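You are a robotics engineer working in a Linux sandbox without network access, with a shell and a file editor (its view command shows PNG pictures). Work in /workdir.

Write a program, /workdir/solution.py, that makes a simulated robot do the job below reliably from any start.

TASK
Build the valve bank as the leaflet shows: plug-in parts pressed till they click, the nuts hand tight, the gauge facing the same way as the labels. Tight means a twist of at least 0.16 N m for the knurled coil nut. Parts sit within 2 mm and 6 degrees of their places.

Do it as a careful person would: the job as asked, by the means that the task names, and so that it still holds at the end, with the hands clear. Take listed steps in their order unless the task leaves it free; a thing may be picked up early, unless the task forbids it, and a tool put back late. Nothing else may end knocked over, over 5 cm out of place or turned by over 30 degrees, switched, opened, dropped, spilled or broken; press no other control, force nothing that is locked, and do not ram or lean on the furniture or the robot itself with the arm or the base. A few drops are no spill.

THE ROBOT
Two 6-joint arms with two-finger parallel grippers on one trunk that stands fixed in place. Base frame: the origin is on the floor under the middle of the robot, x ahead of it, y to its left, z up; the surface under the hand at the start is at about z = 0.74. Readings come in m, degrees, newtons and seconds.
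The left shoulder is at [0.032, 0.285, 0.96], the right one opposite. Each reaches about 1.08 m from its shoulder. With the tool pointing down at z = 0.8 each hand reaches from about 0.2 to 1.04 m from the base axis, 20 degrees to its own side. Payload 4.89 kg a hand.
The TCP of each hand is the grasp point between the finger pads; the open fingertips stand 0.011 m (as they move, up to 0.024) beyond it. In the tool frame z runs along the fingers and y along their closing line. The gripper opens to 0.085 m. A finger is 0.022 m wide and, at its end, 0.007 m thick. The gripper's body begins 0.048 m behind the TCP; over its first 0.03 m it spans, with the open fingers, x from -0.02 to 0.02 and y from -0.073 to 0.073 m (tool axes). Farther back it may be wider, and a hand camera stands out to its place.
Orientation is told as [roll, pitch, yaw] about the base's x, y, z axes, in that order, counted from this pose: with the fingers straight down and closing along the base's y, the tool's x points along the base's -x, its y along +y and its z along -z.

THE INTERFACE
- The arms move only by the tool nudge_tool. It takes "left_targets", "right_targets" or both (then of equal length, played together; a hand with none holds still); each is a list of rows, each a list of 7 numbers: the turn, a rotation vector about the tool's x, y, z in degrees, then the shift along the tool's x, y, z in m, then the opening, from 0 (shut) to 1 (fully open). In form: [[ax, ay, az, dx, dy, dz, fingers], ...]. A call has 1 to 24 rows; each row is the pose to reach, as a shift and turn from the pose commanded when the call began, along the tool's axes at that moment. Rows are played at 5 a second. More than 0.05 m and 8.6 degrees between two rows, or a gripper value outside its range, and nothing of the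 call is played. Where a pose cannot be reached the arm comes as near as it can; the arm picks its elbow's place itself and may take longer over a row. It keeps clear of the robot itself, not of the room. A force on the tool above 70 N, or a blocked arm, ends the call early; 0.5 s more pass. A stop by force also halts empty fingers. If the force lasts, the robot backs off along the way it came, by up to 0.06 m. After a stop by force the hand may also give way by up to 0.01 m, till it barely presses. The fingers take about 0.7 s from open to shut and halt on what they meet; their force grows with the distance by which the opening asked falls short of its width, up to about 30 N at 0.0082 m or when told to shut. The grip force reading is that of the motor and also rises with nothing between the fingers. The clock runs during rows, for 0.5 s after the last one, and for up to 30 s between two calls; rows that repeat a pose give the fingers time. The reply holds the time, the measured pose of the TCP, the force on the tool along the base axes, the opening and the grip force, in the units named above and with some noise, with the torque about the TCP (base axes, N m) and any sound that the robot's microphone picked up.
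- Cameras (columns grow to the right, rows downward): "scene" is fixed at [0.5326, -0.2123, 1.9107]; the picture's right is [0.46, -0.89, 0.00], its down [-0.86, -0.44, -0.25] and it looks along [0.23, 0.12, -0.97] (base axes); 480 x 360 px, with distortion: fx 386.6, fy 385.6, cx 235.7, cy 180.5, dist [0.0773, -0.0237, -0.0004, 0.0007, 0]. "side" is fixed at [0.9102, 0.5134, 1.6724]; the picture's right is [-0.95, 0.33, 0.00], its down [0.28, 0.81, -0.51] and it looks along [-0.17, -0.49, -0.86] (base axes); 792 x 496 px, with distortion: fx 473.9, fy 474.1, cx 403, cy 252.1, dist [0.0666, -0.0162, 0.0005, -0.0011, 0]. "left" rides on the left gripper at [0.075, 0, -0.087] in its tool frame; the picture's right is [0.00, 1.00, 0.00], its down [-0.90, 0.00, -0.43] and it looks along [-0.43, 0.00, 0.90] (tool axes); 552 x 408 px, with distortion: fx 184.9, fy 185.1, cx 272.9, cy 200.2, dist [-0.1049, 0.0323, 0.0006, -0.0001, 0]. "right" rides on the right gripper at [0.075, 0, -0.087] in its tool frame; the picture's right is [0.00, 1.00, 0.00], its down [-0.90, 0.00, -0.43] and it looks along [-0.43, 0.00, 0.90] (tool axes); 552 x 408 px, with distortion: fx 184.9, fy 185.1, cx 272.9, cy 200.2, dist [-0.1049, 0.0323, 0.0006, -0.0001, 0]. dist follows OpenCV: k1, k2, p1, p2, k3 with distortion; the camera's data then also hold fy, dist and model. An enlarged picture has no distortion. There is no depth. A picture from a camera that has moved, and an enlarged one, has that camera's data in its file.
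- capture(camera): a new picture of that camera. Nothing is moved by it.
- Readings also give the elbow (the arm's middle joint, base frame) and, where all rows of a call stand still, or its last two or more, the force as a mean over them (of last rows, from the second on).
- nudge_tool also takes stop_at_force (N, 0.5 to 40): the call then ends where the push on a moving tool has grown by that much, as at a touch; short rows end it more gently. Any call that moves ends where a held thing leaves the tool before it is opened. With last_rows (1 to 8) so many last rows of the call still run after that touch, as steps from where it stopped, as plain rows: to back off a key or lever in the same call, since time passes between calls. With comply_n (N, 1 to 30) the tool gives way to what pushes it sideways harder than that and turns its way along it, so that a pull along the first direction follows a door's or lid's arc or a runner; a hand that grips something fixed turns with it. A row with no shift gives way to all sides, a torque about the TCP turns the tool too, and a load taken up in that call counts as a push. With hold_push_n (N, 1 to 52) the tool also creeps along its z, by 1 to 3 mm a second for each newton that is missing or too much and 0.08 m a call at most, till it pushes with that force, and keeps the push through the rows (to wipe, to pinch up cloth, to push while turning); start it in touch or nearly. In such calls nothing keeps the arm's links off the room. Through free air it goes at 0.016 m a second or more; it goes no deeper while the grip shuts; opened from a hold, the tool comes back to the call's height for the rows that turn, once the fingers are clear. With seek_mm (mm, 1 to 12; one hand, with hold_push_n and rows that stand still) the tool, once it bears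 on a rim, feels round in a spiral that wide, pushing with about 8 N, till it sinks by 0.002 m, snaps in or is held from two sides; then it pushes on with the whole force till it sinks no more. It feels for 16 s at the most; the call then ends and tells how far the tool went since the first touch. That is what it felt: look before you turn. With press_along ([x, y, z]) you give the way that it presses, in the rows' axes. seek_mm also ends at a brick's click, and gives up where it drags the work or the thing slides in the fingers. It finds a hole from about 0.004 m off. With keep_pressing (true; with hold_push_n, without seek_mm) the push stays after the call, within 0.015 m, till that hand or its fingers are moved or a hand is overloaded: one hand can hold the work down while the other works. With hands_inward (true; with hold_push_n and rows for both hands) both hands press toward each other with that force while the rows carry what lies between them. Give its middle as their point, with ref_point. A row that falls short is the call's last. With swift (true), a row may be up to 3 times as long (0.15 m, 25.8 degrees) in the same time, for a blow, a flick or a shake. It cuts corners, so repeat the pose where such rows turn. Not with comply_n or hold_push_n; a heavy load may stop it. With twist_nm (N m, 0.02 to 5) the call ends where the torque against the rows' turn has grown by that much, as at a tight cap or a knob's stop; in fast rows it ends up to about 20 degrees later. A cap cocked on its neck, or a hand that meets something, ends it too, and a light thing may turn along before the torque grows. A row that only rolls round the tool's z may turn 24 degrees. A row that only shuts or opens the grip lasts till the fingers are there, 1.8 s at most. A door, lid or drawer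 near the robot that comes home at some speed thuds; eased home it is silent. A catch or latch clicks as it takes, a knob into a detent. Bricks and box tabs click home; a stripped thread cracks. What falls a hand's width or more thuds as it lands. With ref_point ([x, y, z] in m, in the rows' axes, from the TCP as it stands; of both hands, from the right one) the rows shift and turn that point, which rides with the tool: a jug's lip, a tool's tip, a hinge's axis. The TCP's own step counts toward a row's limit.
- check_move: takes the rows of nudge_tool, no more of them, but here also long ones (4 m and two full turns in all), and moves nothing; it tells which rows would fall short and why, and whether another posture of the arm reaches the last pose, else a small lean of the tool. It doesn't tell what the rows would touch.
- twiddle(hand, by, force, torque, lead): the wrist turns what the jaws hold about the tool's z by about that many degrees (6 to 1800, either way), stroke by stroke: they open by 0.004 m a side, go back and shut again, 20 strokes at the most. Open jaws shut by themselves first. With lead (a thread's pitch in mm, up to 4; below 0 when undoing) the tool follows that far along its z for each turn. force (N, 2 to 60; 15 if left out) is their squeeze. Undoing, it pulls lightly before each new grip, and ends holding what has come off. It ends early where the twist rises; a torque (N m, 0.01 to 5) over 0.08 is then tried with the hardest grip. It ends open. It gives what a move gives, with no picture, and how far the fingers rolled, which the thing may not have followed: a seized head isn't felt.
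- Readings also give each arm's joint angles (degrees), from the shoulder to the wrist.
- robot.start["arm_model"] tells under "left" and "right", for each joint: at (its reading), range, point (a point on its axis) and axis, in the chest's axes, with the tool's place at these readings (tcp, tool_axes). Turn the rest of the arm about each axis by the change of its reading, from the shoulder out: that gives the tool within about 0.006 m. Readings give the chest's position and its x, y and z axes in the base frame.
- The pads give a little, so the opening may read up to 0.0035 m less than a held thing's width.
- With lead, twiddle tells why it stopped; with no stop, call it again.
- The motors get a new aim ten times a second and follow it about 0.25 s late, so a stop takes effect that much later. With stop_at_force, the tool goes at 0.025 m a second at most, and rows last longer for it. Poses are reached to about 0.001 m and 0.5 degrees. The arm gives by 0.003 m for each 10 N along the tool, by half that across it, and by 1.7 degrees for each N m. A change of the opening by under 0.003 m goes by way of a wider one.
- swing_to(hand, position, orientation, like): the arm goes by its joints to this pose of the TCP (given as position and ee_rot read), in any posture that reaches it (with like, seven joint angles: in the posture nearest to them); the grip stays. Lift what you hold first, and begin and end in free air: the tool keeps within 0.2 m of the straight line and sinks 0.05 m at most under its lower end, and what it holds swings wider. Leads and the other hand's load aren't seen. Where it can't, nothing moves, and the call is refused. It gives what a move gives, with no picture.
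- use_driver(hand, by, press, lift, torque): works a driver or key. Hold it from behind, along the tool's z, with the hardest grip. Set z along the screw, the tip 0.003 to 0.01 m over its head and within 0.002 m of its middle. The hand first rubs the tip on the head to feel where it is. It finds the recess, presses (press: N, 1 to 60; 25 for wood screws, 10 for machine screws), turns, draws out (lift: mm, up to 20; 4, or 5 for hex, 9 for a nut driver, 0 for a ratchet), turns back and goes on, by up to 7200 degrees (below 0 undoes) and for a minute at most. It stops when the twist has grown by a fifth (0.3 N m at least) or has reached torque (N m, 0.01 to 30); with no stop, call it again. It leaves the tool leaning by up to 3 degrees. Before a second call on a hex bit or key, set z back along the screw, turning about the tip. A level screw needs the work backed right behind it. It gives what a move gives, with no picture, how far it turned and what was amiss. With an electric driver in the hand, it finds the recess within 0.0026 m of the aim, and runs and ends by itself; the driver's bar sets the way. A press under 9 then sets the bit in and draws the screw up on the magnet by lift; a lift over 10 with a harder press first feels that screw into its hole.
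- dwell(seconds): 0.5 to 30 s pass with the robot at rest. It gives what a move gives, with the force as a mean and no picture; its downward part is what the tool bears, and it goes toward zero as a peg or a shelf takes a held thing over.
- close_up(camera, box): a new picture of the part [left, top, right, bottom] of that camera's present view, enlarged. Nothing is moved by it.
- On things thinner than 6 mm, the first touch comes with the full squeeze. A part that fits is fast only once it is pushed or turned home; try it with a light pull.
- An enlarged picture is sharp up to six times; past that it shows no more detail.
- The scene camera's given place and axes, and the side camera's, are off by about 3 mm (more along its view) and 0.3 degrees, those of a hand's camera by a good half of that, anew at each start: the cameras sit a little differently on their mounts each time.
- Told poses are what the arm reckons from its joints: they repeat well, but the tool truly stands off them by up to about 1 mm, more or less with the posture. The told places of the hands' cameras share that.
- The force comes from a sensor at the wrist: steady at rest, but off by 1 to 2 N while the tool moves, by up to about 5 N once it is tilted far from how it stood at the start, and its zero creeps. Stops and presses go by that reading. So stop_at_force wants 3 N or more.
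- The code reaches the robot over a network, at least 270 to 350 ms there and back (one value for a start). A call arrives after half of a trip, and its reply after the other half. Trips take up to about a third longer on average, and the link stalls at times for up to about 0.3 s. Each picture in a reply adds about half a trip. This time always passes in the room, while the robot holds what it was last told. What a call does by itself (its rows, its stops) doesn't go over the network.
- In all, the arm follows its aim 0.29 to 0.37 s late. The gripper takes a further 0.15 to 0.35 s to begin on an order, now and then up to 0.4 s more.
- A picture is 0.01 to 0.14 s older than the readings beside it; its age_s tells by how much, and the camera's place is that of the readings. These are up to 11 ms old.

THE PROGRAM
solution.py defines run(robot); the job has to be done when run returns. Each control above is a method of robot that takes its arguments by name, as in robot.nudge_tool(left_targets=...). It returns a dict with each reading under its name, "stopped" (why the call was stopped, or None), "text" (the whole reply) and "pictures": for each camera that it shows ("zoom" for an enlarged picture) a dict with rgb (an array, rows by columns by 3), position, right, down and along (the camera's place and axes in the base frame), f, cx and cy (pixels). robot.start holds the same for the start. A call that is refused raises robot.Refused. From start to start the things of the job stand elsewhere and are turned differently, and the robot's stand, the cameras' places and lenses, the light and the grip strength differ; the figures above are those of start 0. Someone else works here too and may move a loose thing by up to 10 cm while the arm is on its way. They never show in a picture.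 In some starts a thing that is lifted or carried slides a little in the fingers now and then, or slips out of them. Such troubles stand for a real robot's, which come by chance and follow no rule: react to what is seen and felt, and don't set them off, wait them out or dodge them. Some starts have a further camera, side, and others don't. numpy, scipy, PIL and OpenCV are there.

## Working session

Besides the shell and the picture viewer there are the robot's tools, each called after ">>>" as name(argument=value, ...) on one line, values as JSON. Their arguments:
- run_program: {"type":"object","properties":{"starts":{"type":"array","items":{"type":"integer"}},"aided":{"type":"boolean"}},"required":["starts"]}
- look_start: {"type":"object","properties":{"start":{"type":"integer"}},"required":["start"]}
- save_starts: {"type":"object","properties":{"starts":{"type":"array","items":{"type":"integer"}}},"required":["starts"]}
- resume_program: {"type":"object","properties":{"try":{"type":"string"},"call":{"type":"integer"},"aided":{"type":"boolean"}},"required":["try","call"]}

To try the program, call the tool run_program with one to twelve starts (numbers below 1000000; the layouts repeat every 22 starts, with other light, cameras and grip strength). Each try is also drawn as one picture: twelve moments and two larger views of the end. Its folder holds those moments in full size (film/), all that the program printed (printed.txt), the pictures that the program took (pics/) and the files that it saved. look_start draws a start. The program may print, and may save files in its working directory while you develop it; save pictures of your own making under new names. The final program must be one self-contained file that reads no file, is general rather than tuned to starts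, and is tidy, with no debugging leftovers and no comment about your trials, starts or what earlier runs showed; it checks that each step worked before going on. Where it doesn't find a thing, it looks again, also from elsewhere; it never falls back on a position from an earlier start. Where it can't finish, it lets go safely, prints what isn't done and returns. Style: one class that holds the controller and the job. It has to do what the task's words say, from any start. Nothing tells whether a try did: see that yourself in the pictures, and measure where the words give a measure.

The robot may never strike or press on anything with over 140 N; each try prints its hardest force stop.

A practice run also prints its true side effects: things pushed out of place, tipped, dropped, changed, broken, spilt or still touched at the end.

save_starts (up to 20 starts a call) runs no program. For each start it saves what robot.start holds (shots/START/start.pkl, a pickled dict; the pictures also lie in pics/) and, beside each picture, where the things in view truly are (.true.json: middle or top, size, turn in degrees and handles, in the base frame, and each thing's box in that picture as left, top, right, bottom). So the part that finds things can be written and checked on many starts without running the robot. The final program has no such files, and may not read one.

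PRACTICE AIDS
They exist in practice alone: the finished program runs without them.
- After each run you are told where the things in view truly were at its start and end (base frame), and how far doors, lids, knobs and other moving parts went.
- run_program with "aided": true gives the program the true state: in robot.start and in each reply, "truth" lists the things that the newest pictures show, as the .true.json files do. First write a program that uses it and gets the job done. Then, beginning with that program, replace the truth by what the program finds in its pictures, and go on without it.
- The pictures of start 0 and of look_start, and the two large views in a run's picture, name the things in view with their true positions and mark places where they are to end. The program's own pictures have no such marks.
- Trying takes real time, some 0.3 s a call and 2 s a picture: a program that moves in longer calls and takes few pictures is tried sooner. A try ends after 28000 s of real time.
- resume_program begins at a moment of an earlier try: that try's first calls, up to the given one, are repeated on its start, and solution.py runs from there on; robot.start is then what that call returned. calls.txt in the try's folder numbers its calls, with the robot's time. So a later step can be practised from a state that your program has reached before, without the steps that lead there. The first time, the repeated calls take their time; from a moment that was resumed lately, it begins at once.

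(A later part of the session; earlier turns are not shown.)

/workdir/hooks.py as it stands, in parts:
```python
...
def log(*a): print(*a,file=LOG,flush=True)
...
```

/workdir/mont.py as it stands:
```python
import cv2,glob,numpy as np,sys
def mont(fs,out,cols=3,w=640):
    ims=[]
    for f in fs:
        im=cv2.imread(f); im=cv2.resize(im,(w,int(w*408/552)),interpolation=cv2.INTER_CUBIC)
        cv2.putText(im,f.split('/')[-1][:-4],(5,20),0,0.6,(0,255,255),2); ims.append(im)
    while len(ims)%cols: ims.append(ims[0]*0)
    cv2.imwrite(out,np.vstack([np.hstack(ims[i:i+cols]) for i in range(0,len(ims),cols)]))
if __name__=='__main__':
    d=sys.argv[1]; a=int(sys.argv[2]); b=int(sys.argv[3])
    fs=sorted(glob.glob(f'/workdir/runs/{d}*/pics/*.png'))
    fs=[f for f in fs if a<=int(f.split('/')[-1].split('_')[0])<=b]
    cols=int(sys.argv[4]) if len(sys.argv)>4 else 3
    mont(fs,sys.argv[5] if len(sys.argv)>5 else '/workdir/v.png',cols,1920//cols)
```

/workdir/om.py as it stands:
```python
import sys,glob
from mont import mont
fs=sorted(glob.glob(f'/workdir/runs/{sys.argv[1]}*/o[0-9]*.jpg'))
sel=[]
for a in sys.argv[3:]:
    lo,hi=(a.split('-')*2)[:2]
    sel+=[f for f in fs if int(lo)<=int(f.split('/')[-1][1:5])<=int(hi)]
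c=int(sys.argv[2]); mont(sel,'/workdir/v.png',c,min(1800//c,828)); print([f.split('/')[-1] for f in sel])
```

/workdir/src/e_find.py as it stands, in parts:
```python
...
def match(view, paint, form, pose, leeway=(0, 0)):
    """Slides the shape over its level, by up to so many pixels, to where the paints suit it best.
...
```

```bash
cd /workdir && cat > lg.sh <<'E'
#!/bin/sh
# lg.sh run from to : compact log between calls
awk -v a=$2 -v b=$3 '{ if (match($0,/#[0-9]+/)) n=substr($0,RSTART+1,RLENGTH-1)+0; if (n>=a && n<=b) print }' runs/$1/log.txt | awk '/fit#/{k=$1; if(pk!=""&&k!=pk)print pl; pk=k; pl=$0; next} {if(pk!=""){print pl; pk=""} print} END{if(pk!="")print pl}' | sed 's/  */ /g; s/\[ /[/g; s/stopped in row \([0-9]*\) ([a-z ]*): /STOP\1 /; s/the force on the tool changed.*//' | cut -c1-${4:-170}
E
chmod +x lg.sh; grep "TAKE\|MISFIT\|SLIP\|TROUBLE" runs/016_start13/log.txt | cut -c1-150 | head -16; ./lg.sh 016_start13 70 135
```

```text
TAKE after #33 gasket right [ 703.4 -259.9  757. ] -> [850.2 -83.2 770. ] seat tilt 0>0 w32 slack 5.0 6.0 cost 1.26 1
MISFIT gasket 0.2 []
TAKE after #51 gasket right [ 709.2 -204.   757. ] -> [ 850.3 -141.2  770. ] seat tilt 0>0 w32 slack 5.0 6.0 cost 1.26 1
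MISFIT gasket 0.9 []
TAKE after #68 gasket right [ 715.  -148.3  757. ] -> [ 850.4 -199.2  770. ] seat tilt 0>0 w32 slack 5.0 6.0 cost 1.26 1
TROUBLE #77 Step 3, gasket: the gasket has slipped out of the fingers
TAKE after #82 gasket right [720.6 -92.6 757. ] -> [ 850.4 -199.2  770. ] seat tilt 0>0 w32 slack 5.0 6.0 cost 1.61 1
TROUBLE #110 Step 3, gasket: the gasket doesn't go in
TAKE after #121 gasket right [720.6 -93.7 757. ] -> [ 850.4 -199.2  770. ] seat tilt 20>20 w32 slack 5.0 6.0 cost 1.87 1
SLIP gasket [-0.1  0.   0.3] [ 0.1  3.1 -0.1]
TROUBLE #151 Step 3, gasket: the gasket doesn't go in
TAKE after #161 gasket right [720.4 -92.9 757. ] -> [ 850.4 -199.2  770. ] seat tilt 0>0 w32 slack 5.0 6.0 cost 1.96 1
TROUBLE #190 Step 3, gasket: the gasket doesn't go in
TROUBLE #200 SKIP 3
TAKE after #200 gasket right [720.3 -92.9 757. ] -> [ 850.5 -257.2  770. ] seat tilt 0>0 w32 slack 5.0 6.0 cost 1.26 1
TROUBLE #210 Step 4, gasket: the gasket has slipped out of the fingers
 #70 133s travel<take<advance r [714.5 -148.5 825.2] [0.2 0.5 -5.9] F [0. 0. 0.4] Tz 0.02 gap 41.7 0.2 
 fit#71 gasket 0.96 [715.1 -148.3 757.5] d [0.1 -0. 0.5] [0. 0. -0.1]
 #72 136s move<lower<take r [715.4 -148.5 780.1] [0.1 0. -5.9] F [-0.1 0.1 0.8] Tz 0.02 gap 41.7 0.0 
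 fit#73 gasket 0.97 [714.9 -148.4 757.5] d [-0.2 -0.1 -0. ] [0. 0. -0.]
 #74 139s fingers<take<advance r [715.1 -148.5 780.3] [0. -0.4 -5.9] F [0.2 -0.1 0.7] Tz 0.02 gap 32.0 20.0 
 fit#75 gasket 0.97 [714.8 -148.7 757.6] d [0. 0. -0.2] [-0.1 0.3 -0. ]
 #76 141s rise<take<advance r [715.7 -148.2 824.2] [0. -0.4 -5.9] F [0. 0.2 0.2] Tz 0.01 gap 32.0 20.5 
 #77 144s travel<bring<enter r [850.7 -199.5 818.3] [-0.3 0.1 0. ] F [-0.1 0.2 0.7] Tz 0.02 gap 0.0 15.3 STOP8 the held thing left the tool; the comma
TROUBLE #77 Step 3, gasket: the gasket has slipped out of the fingers
WITHDRAW
 #78 146s fingers<withdraw<build r [850.7 -199.6 818.3] [-0.3 0.1 0. ] F [-0.2 0.1 0.3] Tz 0.01 gap 5.9 0.1 
 #79 148s rise<withdraw<build r [850.8 -199.7 863.1] [-0.3 0.1 0. ] F [0. 0.1 0.2] Tz 0.0 gap 5.9 0.1 
 #80 150s fingers<travel<overlook r [850.8 -199.6 863. ] [-0.3 0.1 0. ] F [0.2 0. 0. ] Tz 0.01 gap 84.6 0.0 
 #81 152s travel<overlook<<genexpr> r [873.9 -199. 978.4] [-0.3 0.1 0. ] F [-0.5 0.1 0. ] Tz 0.01 gap 84.6 0.1 
LOOSE [('gasket', [721.0, -93.0, 757.0], 1.0, 0.94), ('coil', [872.0, 89.0, 740.0], 1.0, 0.81), ('green valve', [774.0, 102.0, 740.0], 1.0, 0.78), ('blue valve', [641.0, 
TAKE after #82 gasket right [720.6 -92.6 757. ] -> [850.4 -199.2 770. ] seat tilt 0>0 w32 slack 5.0 6.0 cost 1.61 1
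 #83 156s fingers<travel<take r [873.9 -199. 978.5] [-0.3 0.1 0. ] F [-0.2 -0.1 0.2] Tz 0.01 gap 42.1 0.2 
 #84 159s travel<take<advance r [720.8 -91.5 825. ] [0.1 0.2 -5.8] F [0.1 0. 0.3] Tz 0.02 gap 42.1 0.0 
 fit#85 gasket 0.95 [720.9 -92.6 757.6] d [0.2 0.1 0.6] [0. 0. 0.1]
 #86 163s move<lower<take r [720.9 -92.4 780.5] [0.1 0.2 -6.3] F [-0.1 0.5 0.3] Tz 0.01 gap 42.1 0.1 
 fit#87 gasket 0.97 [720.7 -92.7 757.5] d [-0.2 -0.2 -0.1] [0. 0. -0.]
 #88 166s fingers<take<advance r [720.9 -92.4 780.7] [0.1 0.2 -6.3] F [0.3 0.4 0.3] Tz 0.03 gap 32.0 20.9 
 fit#89 gasket 0.94 [721. -92.6 757.4] d [0. 0. -0.1] [0.1 -0.1 0. ]
 #90 168s rise<take<advance r [720.5 -93.2 825.3] [0.1 0.2 -6.3] F [-0.1 -0.4 -0.2] Tz 0.01 gap 32.0 20.7 
 #91 170s travel<bring<enter r [850.7 -199.1 818.9] [0.2 -0.3 0.3] F [-0.2 0. 0.3] Tz 0.03 gap 32.0 21.3 
 fit#92 gasket 0.92 [851. -199. 795.1] d [0.4 -0. -0.6] [0.1 -0.3 0.1]
 fit#93 manifold 0.89 [850. -170.1 768.9] d [-1.3 1.1 0.9] [0. -0. -0.1]
 #94 173s move<enter<install r [850.5 -199.1 805.8] [-0.2 0.4 -0.2] F [-0.1 0.1 0.5] Tz 0.02 gap 32.0 21.2 
 #95 175s move<lower<feel_down r [850.5 -199.1 805.6] [-0.2 0.3 -0.3] F [0.2 0. 0.6] Tz 0.02 gap 32.0 20.5 STOP4 
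 #96 176s move<lower<feel_down r [850.5 -199.1 805.6] [-0.2 0.3 -0.3] F [0.3 -0.1 0.5] Tz 0.01 gap 32.0 20.4 STOP4 
 #97 177s move<enter<install r [850.4 -198.8 819. ] [-0.2 0.4 -0.2] F [0. 0. -0.2] Tz 0.01 gap 32.0 21.0 
 fit#98 gasket 0.91 [850.6 -199.3 795.2] d [0.4 -0. -0.6] [0.1 -0.3 0.1]
 fit#99 manifold 0.90 [850.1 -170.3 768.7] d [-1.2 0.9 0.7] [0. -0. -0.1]
 #100 180s move<enter<install r [850.3 -198.8 805.6] [0.3 0.2 0.2] F [-0.6 -0.1 2.5] Tz 0.03 gap 32.0 20.8 
 #101 181s move<lower<feel_down r [850.2 -198.9 805.6] [0.3 0.2 0.3] F [0.2 0.1 0.9] Tz 0.02 gap 32.0 21.0 STOP3 
 #102 183s move<lower<feel_down r [850.2 -198.8 805.6] [0.3 0.2 0.3] F [-0.1 -0.4 1. ] Tz 0.02 gap 32.0 21.1 STOP3 
 #103 184s move<enter<install r [850. -199. 817.9] [0.3 0.3 0.3] F [0. 0.4 0.5] Tz 0.0 gap 32.0 20.8 
 fit#104 gasket 0.91 [850.4 -199. 794.4] d [0.4 -0. -0.6] [0.1 -0.2 0.1]
 fit#105 manifold 0.89 [850.2 -170.3 768.8] d [-0.1 -0. 0.8] [0. -0. -0.1]
 #106 186s move<enter<install r [850.1 -199. 806.7] [-0.2 -0.1 -0.1] F [-0.4 0.3 0.2] Tz 0.04 gap 32.0 21.3 
 #107 188s move<settle<enter r [850.4 -199.2 805.3] [-0.1 0.4 -0.1] F [-0.2 -0.1 0.9] Tz 0.0 gap 32.0 21.5 
 #108 189s move<lower<feel_down r [850.4 -199.2 805.3] [-0.1 0.4 -0.1] F [0.1 0.3 0.6] Tz 0.0 gap 32.0 20.9 STOP4 
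 #109 191s move<lower<feel_down r [850.3 -199.2 805.3] [-0.1 0.4 -0.1] F [0.1 0.4 0.8] Tz 0.0 gap 32.0 20.9 STOP4 
 #110 192s move<enter<install r [850.1 -199.2 818.4] [-0.1 0.4 -0.1] F [-0.4 -0.4 -0.3] Tz 0.0 gap 32.0 20.2 
TROUBLE #110 Step 3, gasket: the gasket doesn't go in
WITHDRAW
 #111 193s move<withdraw<build r [850.6 -199.3 838.9] [-0.1 0.4 -0.1] F [0.1 0.4 0.2] Tz -0.01 gap 32.0 20.5 
 #112 196s travel<put_back<withdraw r [720.5 -93.4 825.2] [0.3 0. -6.1] F [-0.1 -0.1 0.8] Tz 0.01 gap 32.0 20.7 
 #113 202s move<lower<put_back r [720.7 -93.3 780.8] [-0.3 0. -5.6] F [-0.2 0. 0.4] Tz 0.03 gap 32.0 21.0 STOP23 
 #114 203s fingers<let_go<put_back r [720.8 -93.3 780.8] [-0.3 0. -5.6] F [-0.3 0. 0.3] Tz 0.03 gap 41.7 0.1 
 #115 205s rise<let_go<put_back r [720.3 -92.6 824.9] [-0.2 0. -5.6] F [0.1 0.3 0. ] Tz 0.01 gap 41.7 0.1 
 #116 207s fingers<travel<overlook r [721.2 -92.6 825.9] [-0.3 0. -5.6] F [-0.4 0.2 0.2] Tz 0.0 gap 85.0 0.0 
 #117 210s travel<overlook<<genexpr> r [873.5 -200.6 976.7] [0.3 0.2 0. ] F [0.1 0.2 0.3] Tz 0.02 gap 85.0 0.0 
 #118 212s move<settle<travel r [873.9 -198.8 978.6] [0.2 0.2 0. ] F [-0.2 0.2 0.6] Tz 0.01 gap 85.0 0.0 
 #120 215s travel<overlook<<genexpr> r [744.3 -92.5 978.1] [-0.3 -0.2 0.1] F [0.1 0.1 0.5] Tz 0.02 gap 85.0 0.1 
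LOOSE [('coil', [719.0, 260.0, 740.0], 1.0, 0.76), ('nut', [779.0, 186.0, 740.0], 1.0, 0.74), ('coil', [928.0, 282.0, 740.0], 1.0, 0.73), ('red valve', [857.0, 191.0, 740
TAKE after #121 gasket right [720.6 -93.7 757. ] -> [850.4 -199.2 770. ] seat tilt 20>20 w32 slack 5.0 6.0 cost 1.87 1
 #122 222s fingers<travel<take r [744.4 -92.6 978.1] [-0.3 -0.2 0.1] F [0.1 -0.1 0. ] Tz 0.01 gap 41.7 0.1 
 #123 224s travel<take<advance r [718.5 -93.4 826.6] [0.2 -19.9 -5.8] F [0.2 -1.2 -0.6] Tz 0.12 gap 41.7 0.0 
 fit#124 gasket 0.97 [720.5 -93.5 757.3] d [-0.1 0.2 0.3] [0. 0. 0.1]
 #125 228s move<lower<take r [718.9 -93.2 781.6] [-0.4 -20.2 -5.1] F [-0.4 -1.2 -0.5] Tz 0.11 gap 41.7 0.0 
 fit#126 gasket 0.93 [720.5 -93.4 757.7] d [0. 0.1 0.4] [0. 0. -0.]
 #127 230s fingers<take<advance r [719. -93.2 781.9] [-0.3 -20.1 -5.2] F [-0.4 -1.1 -0.8] Tz 0.09 gap 32.0 20.8 
 fit#128 gasket 0.91 [720.7 -93.6 758. ] d [-0.3 0. -0.1] [-0.2 -0.2 0. ]
 #129 232s rise<take<advance r [718.9 -93.4 826.5] [-0.3 -20.1 -5.1] F [0.1 -1.2 -1. ] Tz 0.1 gap 32.0 21.0 
 #130 234s travel<bring<enter r [849. -199.4 819.1] [0.4 -20.3 -0.3] F [0.6 -1.6 -0.3] Tz 0.14 gap 32.0 20.7 
 fit#131 gasket 0.84 [850.9 -199.3 795.1] d [0.3 -0. -0.2] [-0.2 -0. 0. ]
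 fit#132 manifold 0.95 [849.9 -170.1 769. ] d [-0.4 0.2 1. ] [-0. -0. -0.1]
 #133 237s move<enter<install r [848. -199.1 806.9] [-0.1 -20.2 0.4] F [-0.2 -1.1 -0.5] Tz 0.11 gap 32.0 20.6 
 #134 238s move<lower<feel_down r [847.9 -199.2 806.7] [-0.1 -20.2 0.4] F [0.1 -1.3 -0.4] Tz 0.12 gap 32.0 20.9 STOP3 
 #135 240s move<lower<feel_down r [848. -199.1 806.7] [-0.1 -20.2 0.4] F [0.3 -0.8 0.1] Tz 0.1 gap 32.0 20.5 STOP4 
```

```bash
cd /workdir && grep "MISFIT nut\|MISFIT coupl\|MISFIT sil\|MISFIT gauge" runs/016_start*/log.txt | sed 's/runs.016_//; s/.log.txt:MISFIT//' | tr '\n' ';'; echo; grep -n "TAKE.*nut\|TROUBLE" runs/016_start21/log.txt | cut -c1-150; grep twist runs/016_start21/log.txt | awk '{printf "%s ",$2}'
```

```text
start0 nut 1.1 [];start0 nut 2.3 [];start0 nut 0.8 [];start0 silencer 0.6 ['snap'];start0 silencer 0.8 ['snap'];start0 coupling 0.5 ['snap'];start0 gauge 0.4 ['snap'];start13 nut 3.3 [];start13 nut 3.0 [];start13 nut 3.1 [];start13 nut 5.4 [];start13 nut 5.5 [];start13 nut None [];start13 nut 5.7 [];start13 nut 5.7 [];start13 nut 1.5 [];start13 silencer 0.4 ['snap', 'pop'];start13 silencer 1.5 ['snap', 'pop', 'snap'];start13 silencer 0.9 ['snap', 'pop'];start13 silencer 1.4 ['snap', 'pop', 'snap'];start13 coupling 0.5 ['snap'];start13 gauge 0.5 ['snap'];start21 nut 1.0 [];start21 nut 4.1 [];start21 nut 4.1 [];start21 nut 4.2 [];start21 nut 3.6 [];start21 nut 3.4 [];start21 nut 3.6 [];start3 nut 0.8 [];start3 nut 0.7 [];start3 nut 1.0 [];start3 silencer 0.1 ['snap'];start3 silencer 0.4 ['snap'];start3 coupling 0.3 ['snap'];start5 nut 3.2 [];start5 nut 3.2 [];start5 nut 3.1 [];start5 nut 1.6 [];start5 nut 3.2 [];start5 nut 2.6 [];start5 nut 3.0 [];start5 silencer 0.5 ['snap'];start5 silencer 0.4 ['snap'];start5 coupling 2.8 ['snap'];start5 coupling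 2.6 ['snap'];start5 coupling 2.2 ['snap'];start5 gauge 0.5 ['snap'];
366:TAKE after #299 nut right [702.7 131.2 740. ] -> [849.6 -82.6 835. ] seat tilt 0>0 w26 slack 6.0 6.0 cost 1.10 1
483:TAKE after #382 nut right [727.7  -1.1 740. ] -> [ 849.6 -140.6  835. ] seat tilt 0>0 w26 slack 6.0 6.0 cost 1.18 1
612:TROUBLE #470 Step 13, nut: the nut doesn't sit in its place
620:TAKE after #477 nut right [687.1 348.7 740. ] -> [ 849.6 -140.6  835. ] seat tilt 28>28 w26 slack 6.0 5.0 cost 1.87 1
660:TROUBLE #511 Step 13, nut: the nut doesn't go in
676:TAKE after #526 nut right [686.9 349.  740. ] -> [ 849.6 -140.6  835. ] seat tilt 28>28 w26 slack 6.0 5.0 cost 1.91 1
719:TROUBLE #565 Step 13, nut: the nut doesn't go in
732:TAKE after #577 nut right [686.8 349.4 740. ] -> [ 849.6 -140.6  835. ] seat tilt 28>28 w26 slack 6.0 5.0 cost 2.00 1
773:TROUBLE #615 Step 13, nut: the nut doesn't go in
786:TROUBLE #627 SKIP 13
787:TAKE after #627 nut right [686.8 349.6 740. ] -> [ 849.5 -198.6  835. ] seat tilt 28>28 w26 slack 6.0 5.0 cost 1.87 1
926:TROUBLE #725 Step 14, nut: the nut doesn't sit in its place
983:TROUBLE #810 Stopped: no nut is to be seen
987:TROUBLE #812 Not done: nut, silencer, silencer, coupling, gauge
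0.030 -0.000 0.030 0.000 0.030 0.000 0.030 0.010 0.000 -0.000 0.010 0.010 0.020 -0.010 0.010 0.000 0.020 0.001 0.010 0.010 0.041 0.010 0.160 -0.010 0.190 0.010 0.180 0.000 0.030 0.010 0.010 -0.000 0.020 -0.000 0.030 0.020 -0.020 0.010 0.030 0.010 0.020 -0.000 0.010 -0.000 0.011 0.010 0.000 0.000 0.030 0.001 0.150 0.000 0.150 0.010 0.170 -0.000 0.000 -0.009 0.010 -0.010 0.020 -0.010 0.000 -0.010 -0.011 -0.010 -0.000 -0.010 0.010 -0.020 0.011 -0.020 -0.000 -0.010 -0.020 -0.020 0.010 -0.000 0.140 -0.010 0.210 -0.000 0.160 -0.010 
```

```bash
cd /workdir && ./lg.sh 016_start21 400 412;  ./lg.sh 016_start21 448 470; python3 om.py 016_start21 2 382 464-466
```

```text
 #400 806s fingers<travel<screw_down r [850. -141.8 905.6] [0. 0.4 -75.2] F [-0.1 0.5 -0.9] Tz -0.01 gap 35.9 0.1 
 #401 812s travel<screw_down<secure r [850.1 -140.7 881.8] [-0.1 -0.3 88.5] F [-0.5 0. -0.3] Tz 0.01 gap 35.9 0.0 
 #402 814s travel<screw_down<secure r [849.9 -140.6 879.1] [0. -0.3 103.1] F [-0.2 -0.4 -0.1] Tz 0.0 gap 35.9 0.1 
 fit#403 manifold 0.87 [849.5 -169.5 768. ] d [-1. -0.9 0. ] [0. -0. 0.1]
 #404 817s move<lower<screw_down r [849.4 -140.7 855.5] [0. 0.2 103.1] F [0. 0.2 -0.1] Tz 0.0 gap 35.9 0.0 
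 #405 819s fingers<screw_down<secure r [849.4 -140.7 855.8] [-0.5 0.3 103.1] F [0.6 0. -0.5] Tz 0.0 gap 26.0 45.0 
 #406 824s screw_down<secure<install r [849.5 -140.9 855. ] [-0.1 0. -73.1] F [1.1 0. -0.7] Tz 0.03 gap 26.0 45.0 
 twist 0.030
 #407 826s fingers<screw_down<secure r [849.5 -140.9 855. ] [-0.1 0. -73.1] F [0.7 0.3 -0.6] Tz 0.01 gap 35.5 0.0 
 twist 0.010
 #408 831s screw_down<secure<install r [849.4 -139.8 854.6] [0.1 0. 103.1] F [-0.2 0.3 -0.8] Tz 0.0 gap 35.5 0.0 
 #409 833s move<settle<screw_down r [849.5 -140.8 856. ] [0.1 -0.1 103. ] F [0. -0.4 -0.6] Tz 0.0 gap 35.5 0.0 
 #410 834s fingers<screw_down<secure r [849.6 -140.7 856. ] [0.1 -0.1 103. ] F [0.7 -0.4 -0.7] Tz 0.0 gap 26.0 19.8 
 #411 840s screw_down<secure<install r [849.2 -140.2 855.6] [0.1 -0.1 -73.1] F [-1. 0.9 -0.1] Tz 0.01 gap 26.0 20.5 
 twist 0.010
 #412 841s fingers<screw_down<secure r [849.3 -140.3 855.6] [0.1 -0.1 -73. ] F [-0.7 0.8 -0.2] Tz 0.0 gap 35.2 0.0 
 twist -0.000
 #448 967s fingers<screw_down<secure r [849.9 -140.7 855.5] [0. -0.3 102.8] F [3.4 0.5 -0.8] Tz 0.0 gap 26.0 22.0 
 #449 972s screw_down<secure<install r [849.6 -140.6 854.9] [-0.1 -0.3 -72.7] F [3.3 -0.3 -0.9] Tz 0.03 gap 26.0 22.0 
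 twist 0.030
 #450 974s fingers<screw_down<secure r [848.6 -139.8 854.7] [-0.1 -0.3 -72.7] F [-0.6 -0.1 -0.7] Tz 0.0 gap 35.2 0.1 
 twist 0.001
 #451 979s screw_down<secure<install r [849.7 -141.2 855.7] [0. -0.2 102.8] F [-0.2 0.1 -0.2] Tz 0.0 gap 35.2 0.0 
 #452 981s fingers<screw_down<secure r [849.7 -141.2 856. ] [0. -0.2 103. ] F [-0.2 -0.6 0. ] Tz 0.01 gap 26.0 22.4 
 #453 986s screw_down<secure<install r [849.5 -140.2 855. ] [0.1 -0.2 -72.9] F [0.7 0.9 -0.5] Tz 0.15 gap 26.0 20.9 
 twist 0.150
 #454 988s fingers<screw_down<secure r [849.5 -140.2 855. ] [0.1 -0.2 -72.9] F [-0.8 0. -1.2] Tz 0.0 gap 35.9 0.1 
 twist 0.000
 #455 993s screw_down<secure<install r [849.5 -140.7 854.6] [0.1 -0.3 103.1] F [-0.1 -0.1 -0.1] Tz 0.01 gap 35.9 0.0 
 #456 994s move<settle<screw_down r [849.4 -140.6 856.2] [-0.3 0.3 102.9] F [-0.2 -0.1 -0.8] Tz 0.0 gap 35.9 0.1 
 #457 996s fingers<screw_down<secure r [849.6 -140.2 856.5] [-0.2 0.2 103. ] F [-0.6 0.1 -0.4] Tz 0.0 gap 26.0 21.5 
 #458 1002s screw_down<secure<install r [849.4 -140.4 854.8] [-0.1 0.2 -72.8] F [0. 0.8 -0.5] Tz 0.15 gap 26.0 21.3 
 twist 0.150
 #459 1003s fingers<screw_down<secure r [849.4 -140.4 854.8] [0. 0.2 -73.4] F [-0.1 0.3 -0.3] Tz 0.01 gap 35.9 0.1 
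 twist 0.010
 #460 1009s screw_down<secure<install r [849.4 -140.7 855.5] [-0.2 0.1 103.2] F [-0.4 0.1 -0.5] Tz 0.01 gap 35.9 0.1 
 #461 1010s fingers<screw_down<secure r [849.4 -140.7 855.5] [-0.1 0.1 103.2] F [-0.7 0.4 -0.4] Tz 0.03 gap 26.0 21.2 
 #462 1016s screw_down<secure<install r [849.3 -140.4 855.1] [0. 0.1 -72.8] F [0. 0.9 -0.5] Tz 0.17 gap 26.0 21.6 
 twist 0.170
 #463 1017s fingers<screw_down<secure r [849.3 -140.4 855.1] [0. 0.1 -72.8] F [-0.2 0.3 -0.1] Tz 0.0 gap 35.9 0.0 
 twist -0.000
 #464 1019s rise<screw_down<secure r [849.2 -140.4 899.5] [0. 0.1 -72.8] F [-0.2 0.8 -0.5] Tz 0.01 gap 35.9 0.1 
 fit#465 manifold 0.86 [849.6 -169.7 767.4] d [-0.9 0.9 -0.6] [0. -0. 0.1]
 fit#466 nut 0.79 [849.4 -139.7 830.3] d [-0.2 1. -1.1] [-0. 0.1 0.1]
MISFIT nut 4.1 []
 fit#467 manifold 0.86 [849.6 -169.7 767.4] d [1.1 0.9 -0.6] [0. -0. 0.1]
 fit#468 nut 0.76 [849.4 -139.7 830.4] d [-0.2 1. -1.1] [-0. 0.1 0.1]
MISFIT nut 4.1 []
 fit#469 manifold 0.86 [849.6 -169.5 767.4] d [-0.9 -0.9 -0.6] [0. 0. 0.1]
 fit#470 nut 0.79 [849.4 -139.6 830.5] d [-0.2 0.9 -0.9] [0. 0.1 0. ]
MISFIT nut 4.2 []
TROUBLE #470 Step 13, nut: the nut doesn't sit in its place
WITHDRAW
['o0382_nut.jpg', 'o0465_manifold.jpg', 'o0466_nut.jpg']
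```

View /workdir/v.png

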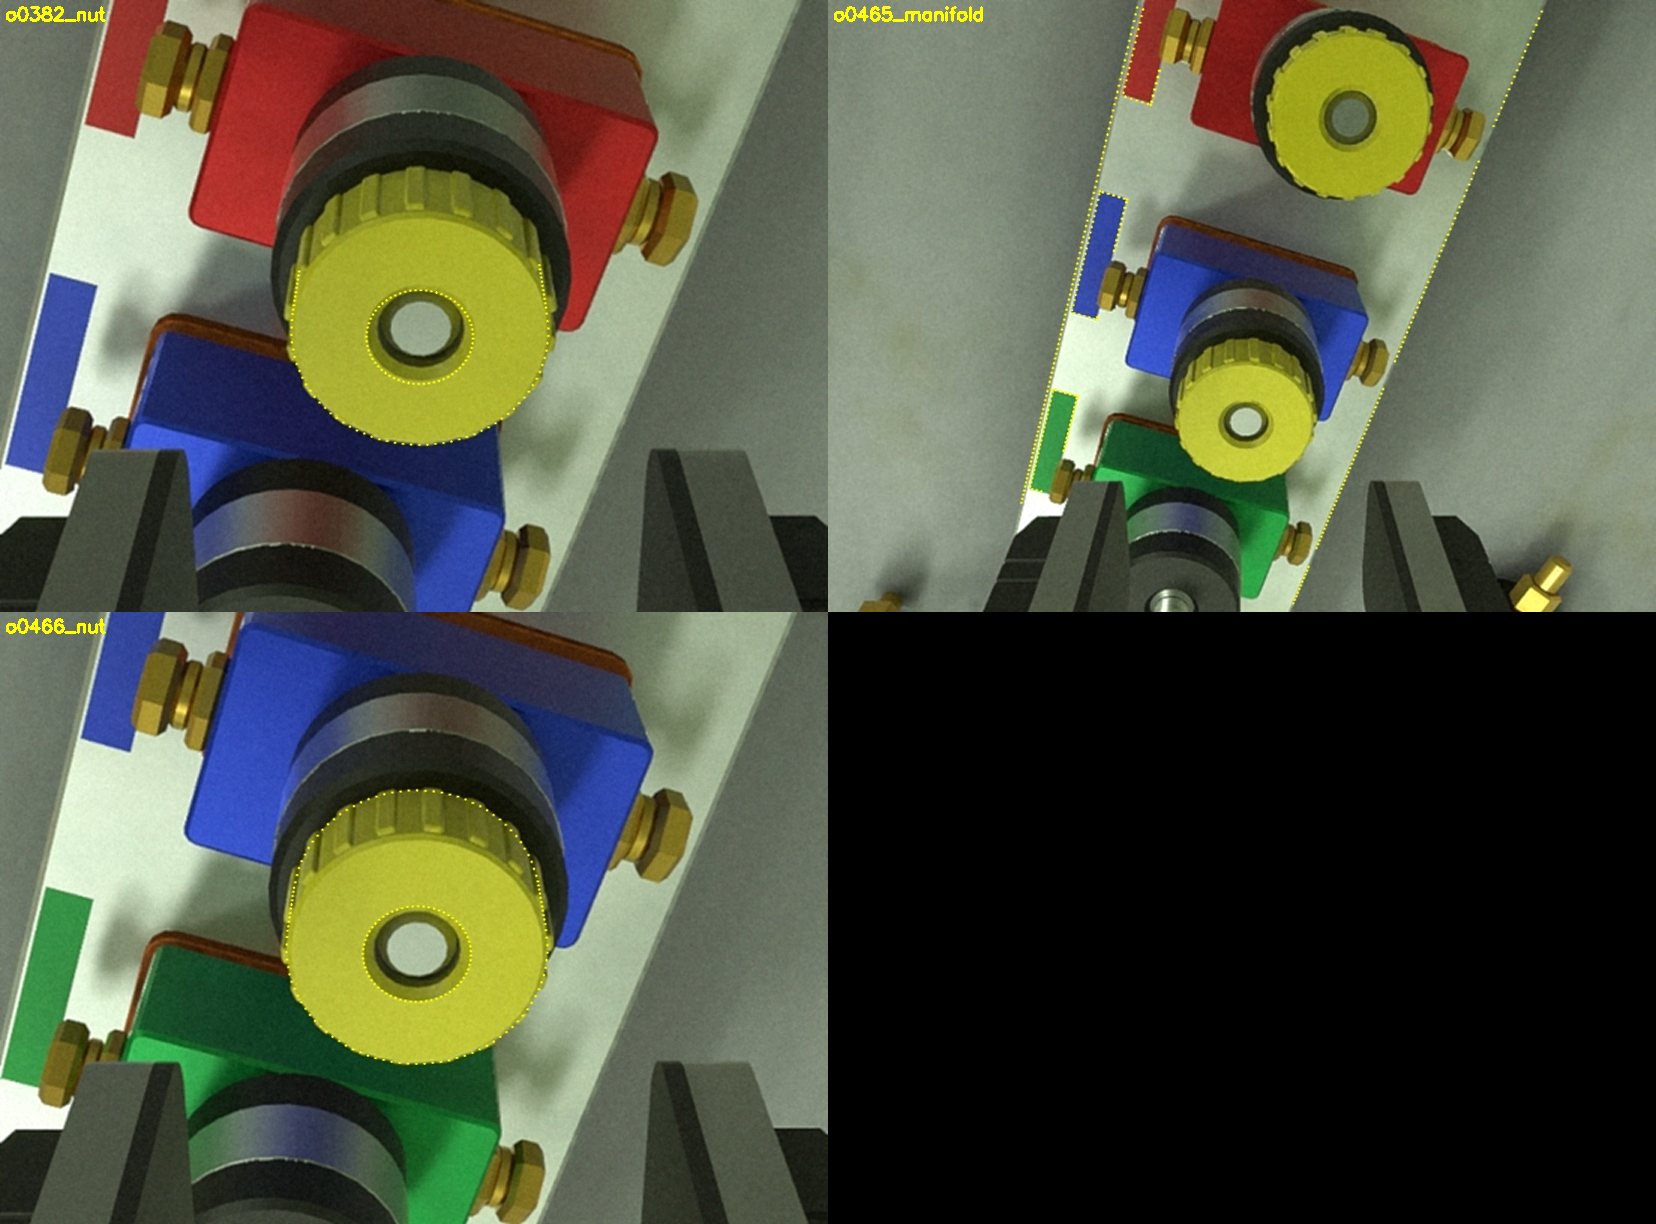

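```bash
cd /workdir && for r in 0 3 5 13 21; do echo "start $r"; grep "screw_down<secure<install" runs/016_start$r/log.txt | awk '{for(i=1;i<=NF;i++) if($i=="Tz" && $(i+1)>0.08) printf "%s@%s(%s) ",$(i+1),$(i+4),$1}'; echo; done; ./lg.sh 016_start13 783 812 150
```

```text
start 0
0.12@22.2(#440) 0.18@23.4(#444) 0.14@23.6(#450) 0.14@23.6(#454) 0.14@22.4(#458) 0.18@23.4(#462) 0.18@22.7(#536) 0.14@23.4(#540) 0.17@22.9(#544) 0.18@23.4(#549) 0.12@23.5(#553) 0.13@24.0(#557) 0.21@23.3(#639) 0.18@23.5(#644) 0.17@23.8(#649) 
start 3
0.19@23.7(#406) 0.16@23.4(#411) 0.14@23.8(#415) 0.19@24.1(#494) 0.21@23.4(#498) 0.22@23.9(#502) 0.15@23.9(#597) 0.17@24.1(#601) 0.2@23.6(#606) 
start 5
0.21@25.9(#372) 0.2@25.4(#376) 0.17@25.8(#380) 0.15@25.6(#499) 0.22@25.7(#504) 0.25@26.0(#509) 0.17@26.1(#586) 0.16@25.3(#590) 0.18@25.4(#594) 
start 13
0.16@20.7(#493) 0.18@20.9(#497) 0.19@20.8(#501) 0.23@20.6(#558) 0.19@20.9(#564) 0.27@20.5(#571) 0.24@21.0(#687) 0.21@20.6(#691) 0.21@21.0(#696) 
start 21
0.16@23.3(#368) 0.19@22.6(#372) 0.18@22.8(#378) 0.15@20.9(#453) 0.15@21.3(#458) 0.17@21.6(#462) 0.14@23.1(#706) 0.21@22.5(#710) 0.16@22.9(#717) 
 #783 1629s move<lower<take r [691.2 -350. 784.2] [-0.3 -0.1 -5.6] F [0.1 0.4 0.4] Tz 0.02 gap 27.3 0.0 
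 #784 1630s move<settle<take r [692.7 -349.7 784.5] [0.3 0.3 -5.2] F [0. 0.5 0.4] Tz 0.04 gap 27.3 0.1 
 fit#785 silencer 0.93 [692.1 -350. 740.5] d [-0.1 -0.1 0.3] [0. 0. -0.]
 #786 1632s fingers<take<advance r [692.7 -349.7 784.6] [0.2 0.2 -5.2] F [0. 0.5 0.2] Tz 0.03 gap 14.8 20.6 
 fit#787 silencer 0.81 [692.1 -349.3 740.3] d [-0.1 0.2 -0.2] [-0.1 0.5 0. ]
 #788 1634s rise<take<advance r [692.7 -349.6 829.4] [0.2 0.3 -5.2] F [0.4 0. -0.1] Tz 0.03 gap 14.8 20.9 
 #789 1637s travel<bring<enter r [873.5 -319.1 829.3] [-0.1 0.4 -0.1] F [0.1 0.1 0.4] Tz 0.04 gap 14.8 20.9 
 #790 1638s move<settle<travel r [872.7 -317.8 827.8] [0.2 -0.2 0.3] F [0.2 -0.1 0.4] Tz 0.04 gap 14.8 20.8 
 fit#791 silencer 0.84 [872.1 -318. 782.9] d [0.1 -0. -0.1] [-0.1 0. 0. ]
 fit#792 manifold 0.90 [850.2 -170.1 768.5] d [-1.1 -0.8 0.5] [0. -0. -0.1]
 #793 1641s move<enter<install r [872.7 -317.8 815.2] [-0.3 0.5 -0.2] F [0. 0.4 0.3] Tz 0.06 gap 14.8 20.9 
 #794 1644s move<lower<feel_down r [873.2 -318.5 802.8] [0.3 0.4 -0.2] F [0. 1. 2.3] Tz 0.04 gap 14.8 20.9 
 #795 1646s press<install<advance r [873. -318.1 801.8] [0.3 0.4 -0.2] F [-0.3 0.3 5.4] Tz 0.06 gap 14.8 20.8 snap 
 #796 1647s move<relieve<let_go r [873. -318.1 801.8] [0.3 0.4 -0.2] F [0.3 0.3 3. ] Tz 0.05 gap 14.8 21.0 
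 #797 1648s fingers<let_go<install r [872.7 -318.4 801.1] [0.3 0.4 0.3] F [0.3 0.1 0.7] Tz 0.03 gap 26.9 0.0 pop 
 #798 1650s rise<let_go<install r [872.8 -318.5 845.9] [0.3 0.4 0.3] F [0.1 -0.1 0.4] Tz 0.03 gap 26.9 0.0 
 fit#799 manifold 0.94 [850. -169.9 768.7] d [-1.3 1.3 0.7] [0. -0. -0.1]
 fit#800 silencer 0.95 [871.7 -317.9 758.1] d [-0. -0. 0.4] [0. 0.3 0. ]
MISFIT silencer 0.4 ['snap', 'pop']
 #801 1654s fingers<travel<press_on_top r [872.8 -318.4 845.9] [0.3 0.4 0.3] F [0. 0.3 0.2] Tz 0.02 gap 0.0 16.9 
 #802 1656s travel<press_on_top<secure r [872.6 -318.5 869.7] [-0.2 0.1 29.7] F [0.5 0.4 0.3] Tz 0.03 gap 0.0 17.0 
 fit#803 manifold 1.00 [850.3 -170. 768.6] d [-1.1 -0.7 0.6] [0. -0. -0.2]
 #804 1658s move<settle<press_on_top r [871.9 -317.4 869. ] [0.1 -0.3 30.2] F [0.3 -0.1 0.7] Tz 0.04 gap 0.0 16.8 
 #805 1659s move<settle<press_on_top r [871.9 -318.2 869.8] [-0.2 0.1 29.6] F [0.5 0. 0.3] Tz 0.03 gap 0.0 16.8 
 #806 1665s move<lower<press_on_top r [872.1 -317.9 824.4] [-0.2 0.1 30.1] F [0.2 0.4 1.7] Tz 0.04 gap 0.0 16.2 snap STOP24 
 #807 1667s press_on_top<secure<install r [872.1 -317.8 824.3] [-0.4 -0.1 30.1] F [-8.3 0. 30.2] Tz 0.04 gap 0.0 11.4 
 #808 1669s rise<press_on_top<secure r [872.4 -318.1 852.9] [-0.2 0.1 30.1] F [-0.1 0.1 0.1] Tz 0.02 gap 0.0 17.6 
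 fit#809 manifold 1.00 [850.1 -170. 768.7] d [-1.2 1.2 0.7] [0. -0. -0.1]
 fit#810 silencer 0.96 [871.8 -318.1 759.1] d [-0.3 -0.2 -3.5] [0.3 -0.5 -0.1]
MISFIT silencer 1.5 ['snap', 'pop', 'snap']
TAKE after #810 silencer right [941.3 -273.1 740. ] -> [828.5 -318.3 757. ] seat tilt 6>6 w15 slack 6.0 6.0 cost 1.14 1
 #811 1672s fingers<travel<take r [872.4 -318.2 853. ] [0.2 -0.2 30.1] F [-0.2 0.3 0.3] Tz 0.03 gap 26.9 0.1 
 #812 1675s travel<take<advance r [939.6 -274.1 828.7] [-0.1 -5.6 32.7] F [0.2 -0.1 0.5] Tz 0.05 gap 26.9 0.0 
```

```bash
cd /workdir && grep "TAKE\|TROUBLE" runs/016_start0/log.txt | cut -c1-150 | head -20; ./lg.sh 016_start0 36 46 220;  grep "TAKE\|TROUBLE\|SLIP" runs/016_start3/log.txt | cut -c1-150 | grep -v "gasket\|nut\|coil"
```

```text
TAKE after #34 blanking block right [952.3 -96.2 740. ] -> [720.  80. 740.] stop tilt 20>20 w30 slack 6.0 6.0 cost 1.31 1
TAKE after #49 gasket right [ 704.7 -297.5  757. ] -> [850.6 -82.9 770. ] seat tilt 0>0 w32 slack 6.0 6.0 cost 1.43 1
TROUBLE #55 Step 1, gasket: the fingers haven't closed on the gasket as they should
TAKE after #64 gasket right [ 709.7 -242.7  757. ] -> [850.6 -82.9 770. ] seat tilt 0>0 w32 slack 6.0 6.0 cost 1.41 1
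TAKE after #82 gasket right [ 703.3 -312.3  757. ] -> [ 850.6 -140.9  770. ] seat tilt 0>0 w32 slack 6.0 6.0 cost 1.41 1
TROUBLE #84 Step 2, gasket: the gasket isn't where it was
TAKE after #91 gasket right [ 714.5 -186.7  757. ] -> [ 850.6 -140.9  770. ] seat tilt 0>0 w32 slack 6.0 6.0 cost 1.41 1
TAKE after #108 gasket right [ 703.4 -311.4  757. ] -> [ 850.6 -198.9  770. ] seat tilt 0>0 w32 slack 6.0 6.0 cost 1.41 1
TROUBLE #110 Step 3, gasket: the gasket isn't where it was
TAKE after #117 gasket right [ 719.5 -130.7  757. ] -> [ 850.6 -198.9  770. ] seat tilt 0>0 w32 slack 6.0 6.0 cost 1.41 1
TAKE after #138 gasket right [ 703.3 -311.2  757. ] -> [ 850.6 -256.9  770. ] seat tilt 0>0 w32 slack 6.0 6.0 cost 1.41 1
TROUBLE #140 Step 4, gasket: the gasket isn't where it was
TAKE after #147 gasket right [ 703.6 -311.4  757. ] -> [ 850.6 -256.9  770. ] seat tilt 0>0 w32 slack 6.0 6.0 cost 1.76 1
TROUBLE #150 Step 4, gasket: the gasket isn't where it was
TAKE after #155 gasket right [ 703.3 -311.4  757. ] -> [ 850.6 -256.9  770. ] seat tilt 0>0 w32 slack 6.0 6.0 cost 2.11 1
TROUBLE #158 Step 4, gasket: the gasket isn't where it was
TAKE after #163 gasket right [ 703.4 -310.9  757. ] -> [ 850.6 -256.9  770. ] seat tilt 0>0 w32 slack 6.0 6.0 cost 2.46 1
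TROUBLE #166 Step 4, gasket: the gasket isn't where it was
TROUBLE #171 SKIP 4
TAKE after #171 red valve left [1054.   109.1  740. ] -> [850.6 -82.9 771. ] seat tilt 36>36 w30 slack 6.0 6.0 cost 2.38 1
 #36 77s travel<take<shift_aside r [952.8 -96.9 814.6] [0.2 -19.8 6.2] F [0.4 -0.2 -1.7] Tz 0.01 gap 42.0 0.1 
 #37 78s move<settle<travel r [951.3 -96.6 813.1] [-0.3 -20. 6.4] F [1.2 -0.6 -0.9] Tz 0.07 gap 42.0 0.0 
 fit#38 blanking block 0.98 [952.2 -96.5 740.2] d [-0.1 -0.3 0.2] [0. 0. 0.1]
 #39 82s move<lower<take r [951.8 -96.6 768.5] [0.3 -20.2 6.7] F [0. -0.1 -0.8] Tz 0.0 gap 42.0 0.1 
 fit#40 blanking block 0.96 [952.2 -96.6 740.3] d [-0. -0.1 0.1] [0. 0. -0.]
 #41 84s fingers<take<shift_aside r [951.8 -96.6 768.6] [0.3 -20.2 6.7] F [0. 0. -1.] Tz 0.0 gap 30.0 29.9 
 fit#42 blanking block 0.93 [952.2 -96.4 740.3] d [-0.2 0. 0. ] [-0. -0.1 -0. ]
 #43 86s rise<take<shift_aside r [951.4 -96.7 813.8] [0.3 -20.2 6.7] F [0. 0.1 -2.1] Tz 0.01 gap 30.0 29.4 
 #44 90s travel<bring<set_down r [720. 80.1 813.4] [0.1 -20.2 19.9] F [0.4 -0.1 -1.2] Tz 0.03 gap 30.0 29.8 
 fit#45 blanking block 0.93 [719.8 79.9 784.4] d [-0.1 -0. 0.1] [-0.1 0.1 -0. ]
 #46 93s move<lower<set_down r [719.7 80. 772. ] [0.1 -20.2 19.9] F [0.3 -0.3 -1.6] Tz 0.01 gap 30.0 29.7 
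TAKE after #108 red valve right [1021.9 -107.1  740. ] -> [900.8 -33.2 771. ] seat tilt 28>28 w10 slack 6.0 6.0 cost 3.12 1
TAKE after #136 blue valve right [676.2 326.6 740. ] -> [900.9 -91.2 771. ] seat tilt 28>28 w30 slack 6.0 5.0 cost 2.04 1
TAKE after #169 green valve left [1003.2  138.1  740. ] -> [ 900.9 -149.2  771. ] seat tilt 36>36 w30 slack 6.0 5.0 cost 2.51 1
TROUBLE #200 Step 8, blanking block: the hands can't get at the blanking block
TROUBLE #210 Step 8, blanking block: the hands can't get at the blanking block
TROUBLE #219 Step 8, blanking block: the hands can't get at the blanking block
TROUBLE #227 Step 8, blanking block: the hands can't get at the blanking block
TROUBLE #236 SKIP 8
TAKE after #610 silencer right [ 876.8 -593.3  740. ] -> [ 922.9 -268.2  757. ] seat tilt 0>0 w15 slack 6.0 6.0 cost 1.13 1
TAKE after #613 silencer right [ 876.4 -594.   740. ] -> [ 922.9 -268.2  757. ] seat tilt 0>0 w15 slack 6.0 6.0 cost 1.03 1
TAKE after #632 silencer right [1091.5 -341.   740. ] -> [ 878.9 -268.3  757. ] seat tilt 36>36 w15 slack 6.0 6.0 cost 2.49 1
TAKE after #634 silencer right [1091.6 -340.3  740. ] -> [ 878.9 -268.3  757. ] seat tilt 36>36 w15 slack 6.0 6.0 cost 2.37 1
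TAKE after #659 coupling right [ 785.  -484.3  740. ] -> [876.8  25.7 757. ] seat tilt 12>12 w14 slack 6.0 6.0 cost 1.36 1
TAKE after #661 coupling right [ 783.8 -484.1  740. ] -> [876.8  25.7 757. ] seat tilt 12>12 w14 slack 6.0 6.0 cost 1.25 1
TROUBLE #691 Step 18, gauge: the hands can't get at the gauge
TAKE after #699 gauge right [ 690.8 -421.6  743.3] -> [918.8  25.8 762. ] stop tilt 45>20 w22 slack 6.0 5.0 cost 8.56 3
TROUBLE #704 Step 18, gauge: the fingers touch something on the way to the gauge
TAKE after #712 gauge right [ 775.8 -434.4  743.3] -> [918.8  25.8 762. ] stop tilt 45>20 w22 slack 6.0 5.0 cost 8.73 3
TROUBLE #716 Step 18, gauge: the gauge isn't where it was
TAKE after #723 gauge right [ 690.9 -421.5  743.3] -> [918.8  25.8 762. ] stop tilt 45>20 w22 slack 6.0 5.0 cost 8.91 3
TROUBLE #728 Step 18, gauge: the fingers touch something on the way to the gauge
TROUBLE #735 SKIP 18
TROUBLE #736 The valve bank is built.
```

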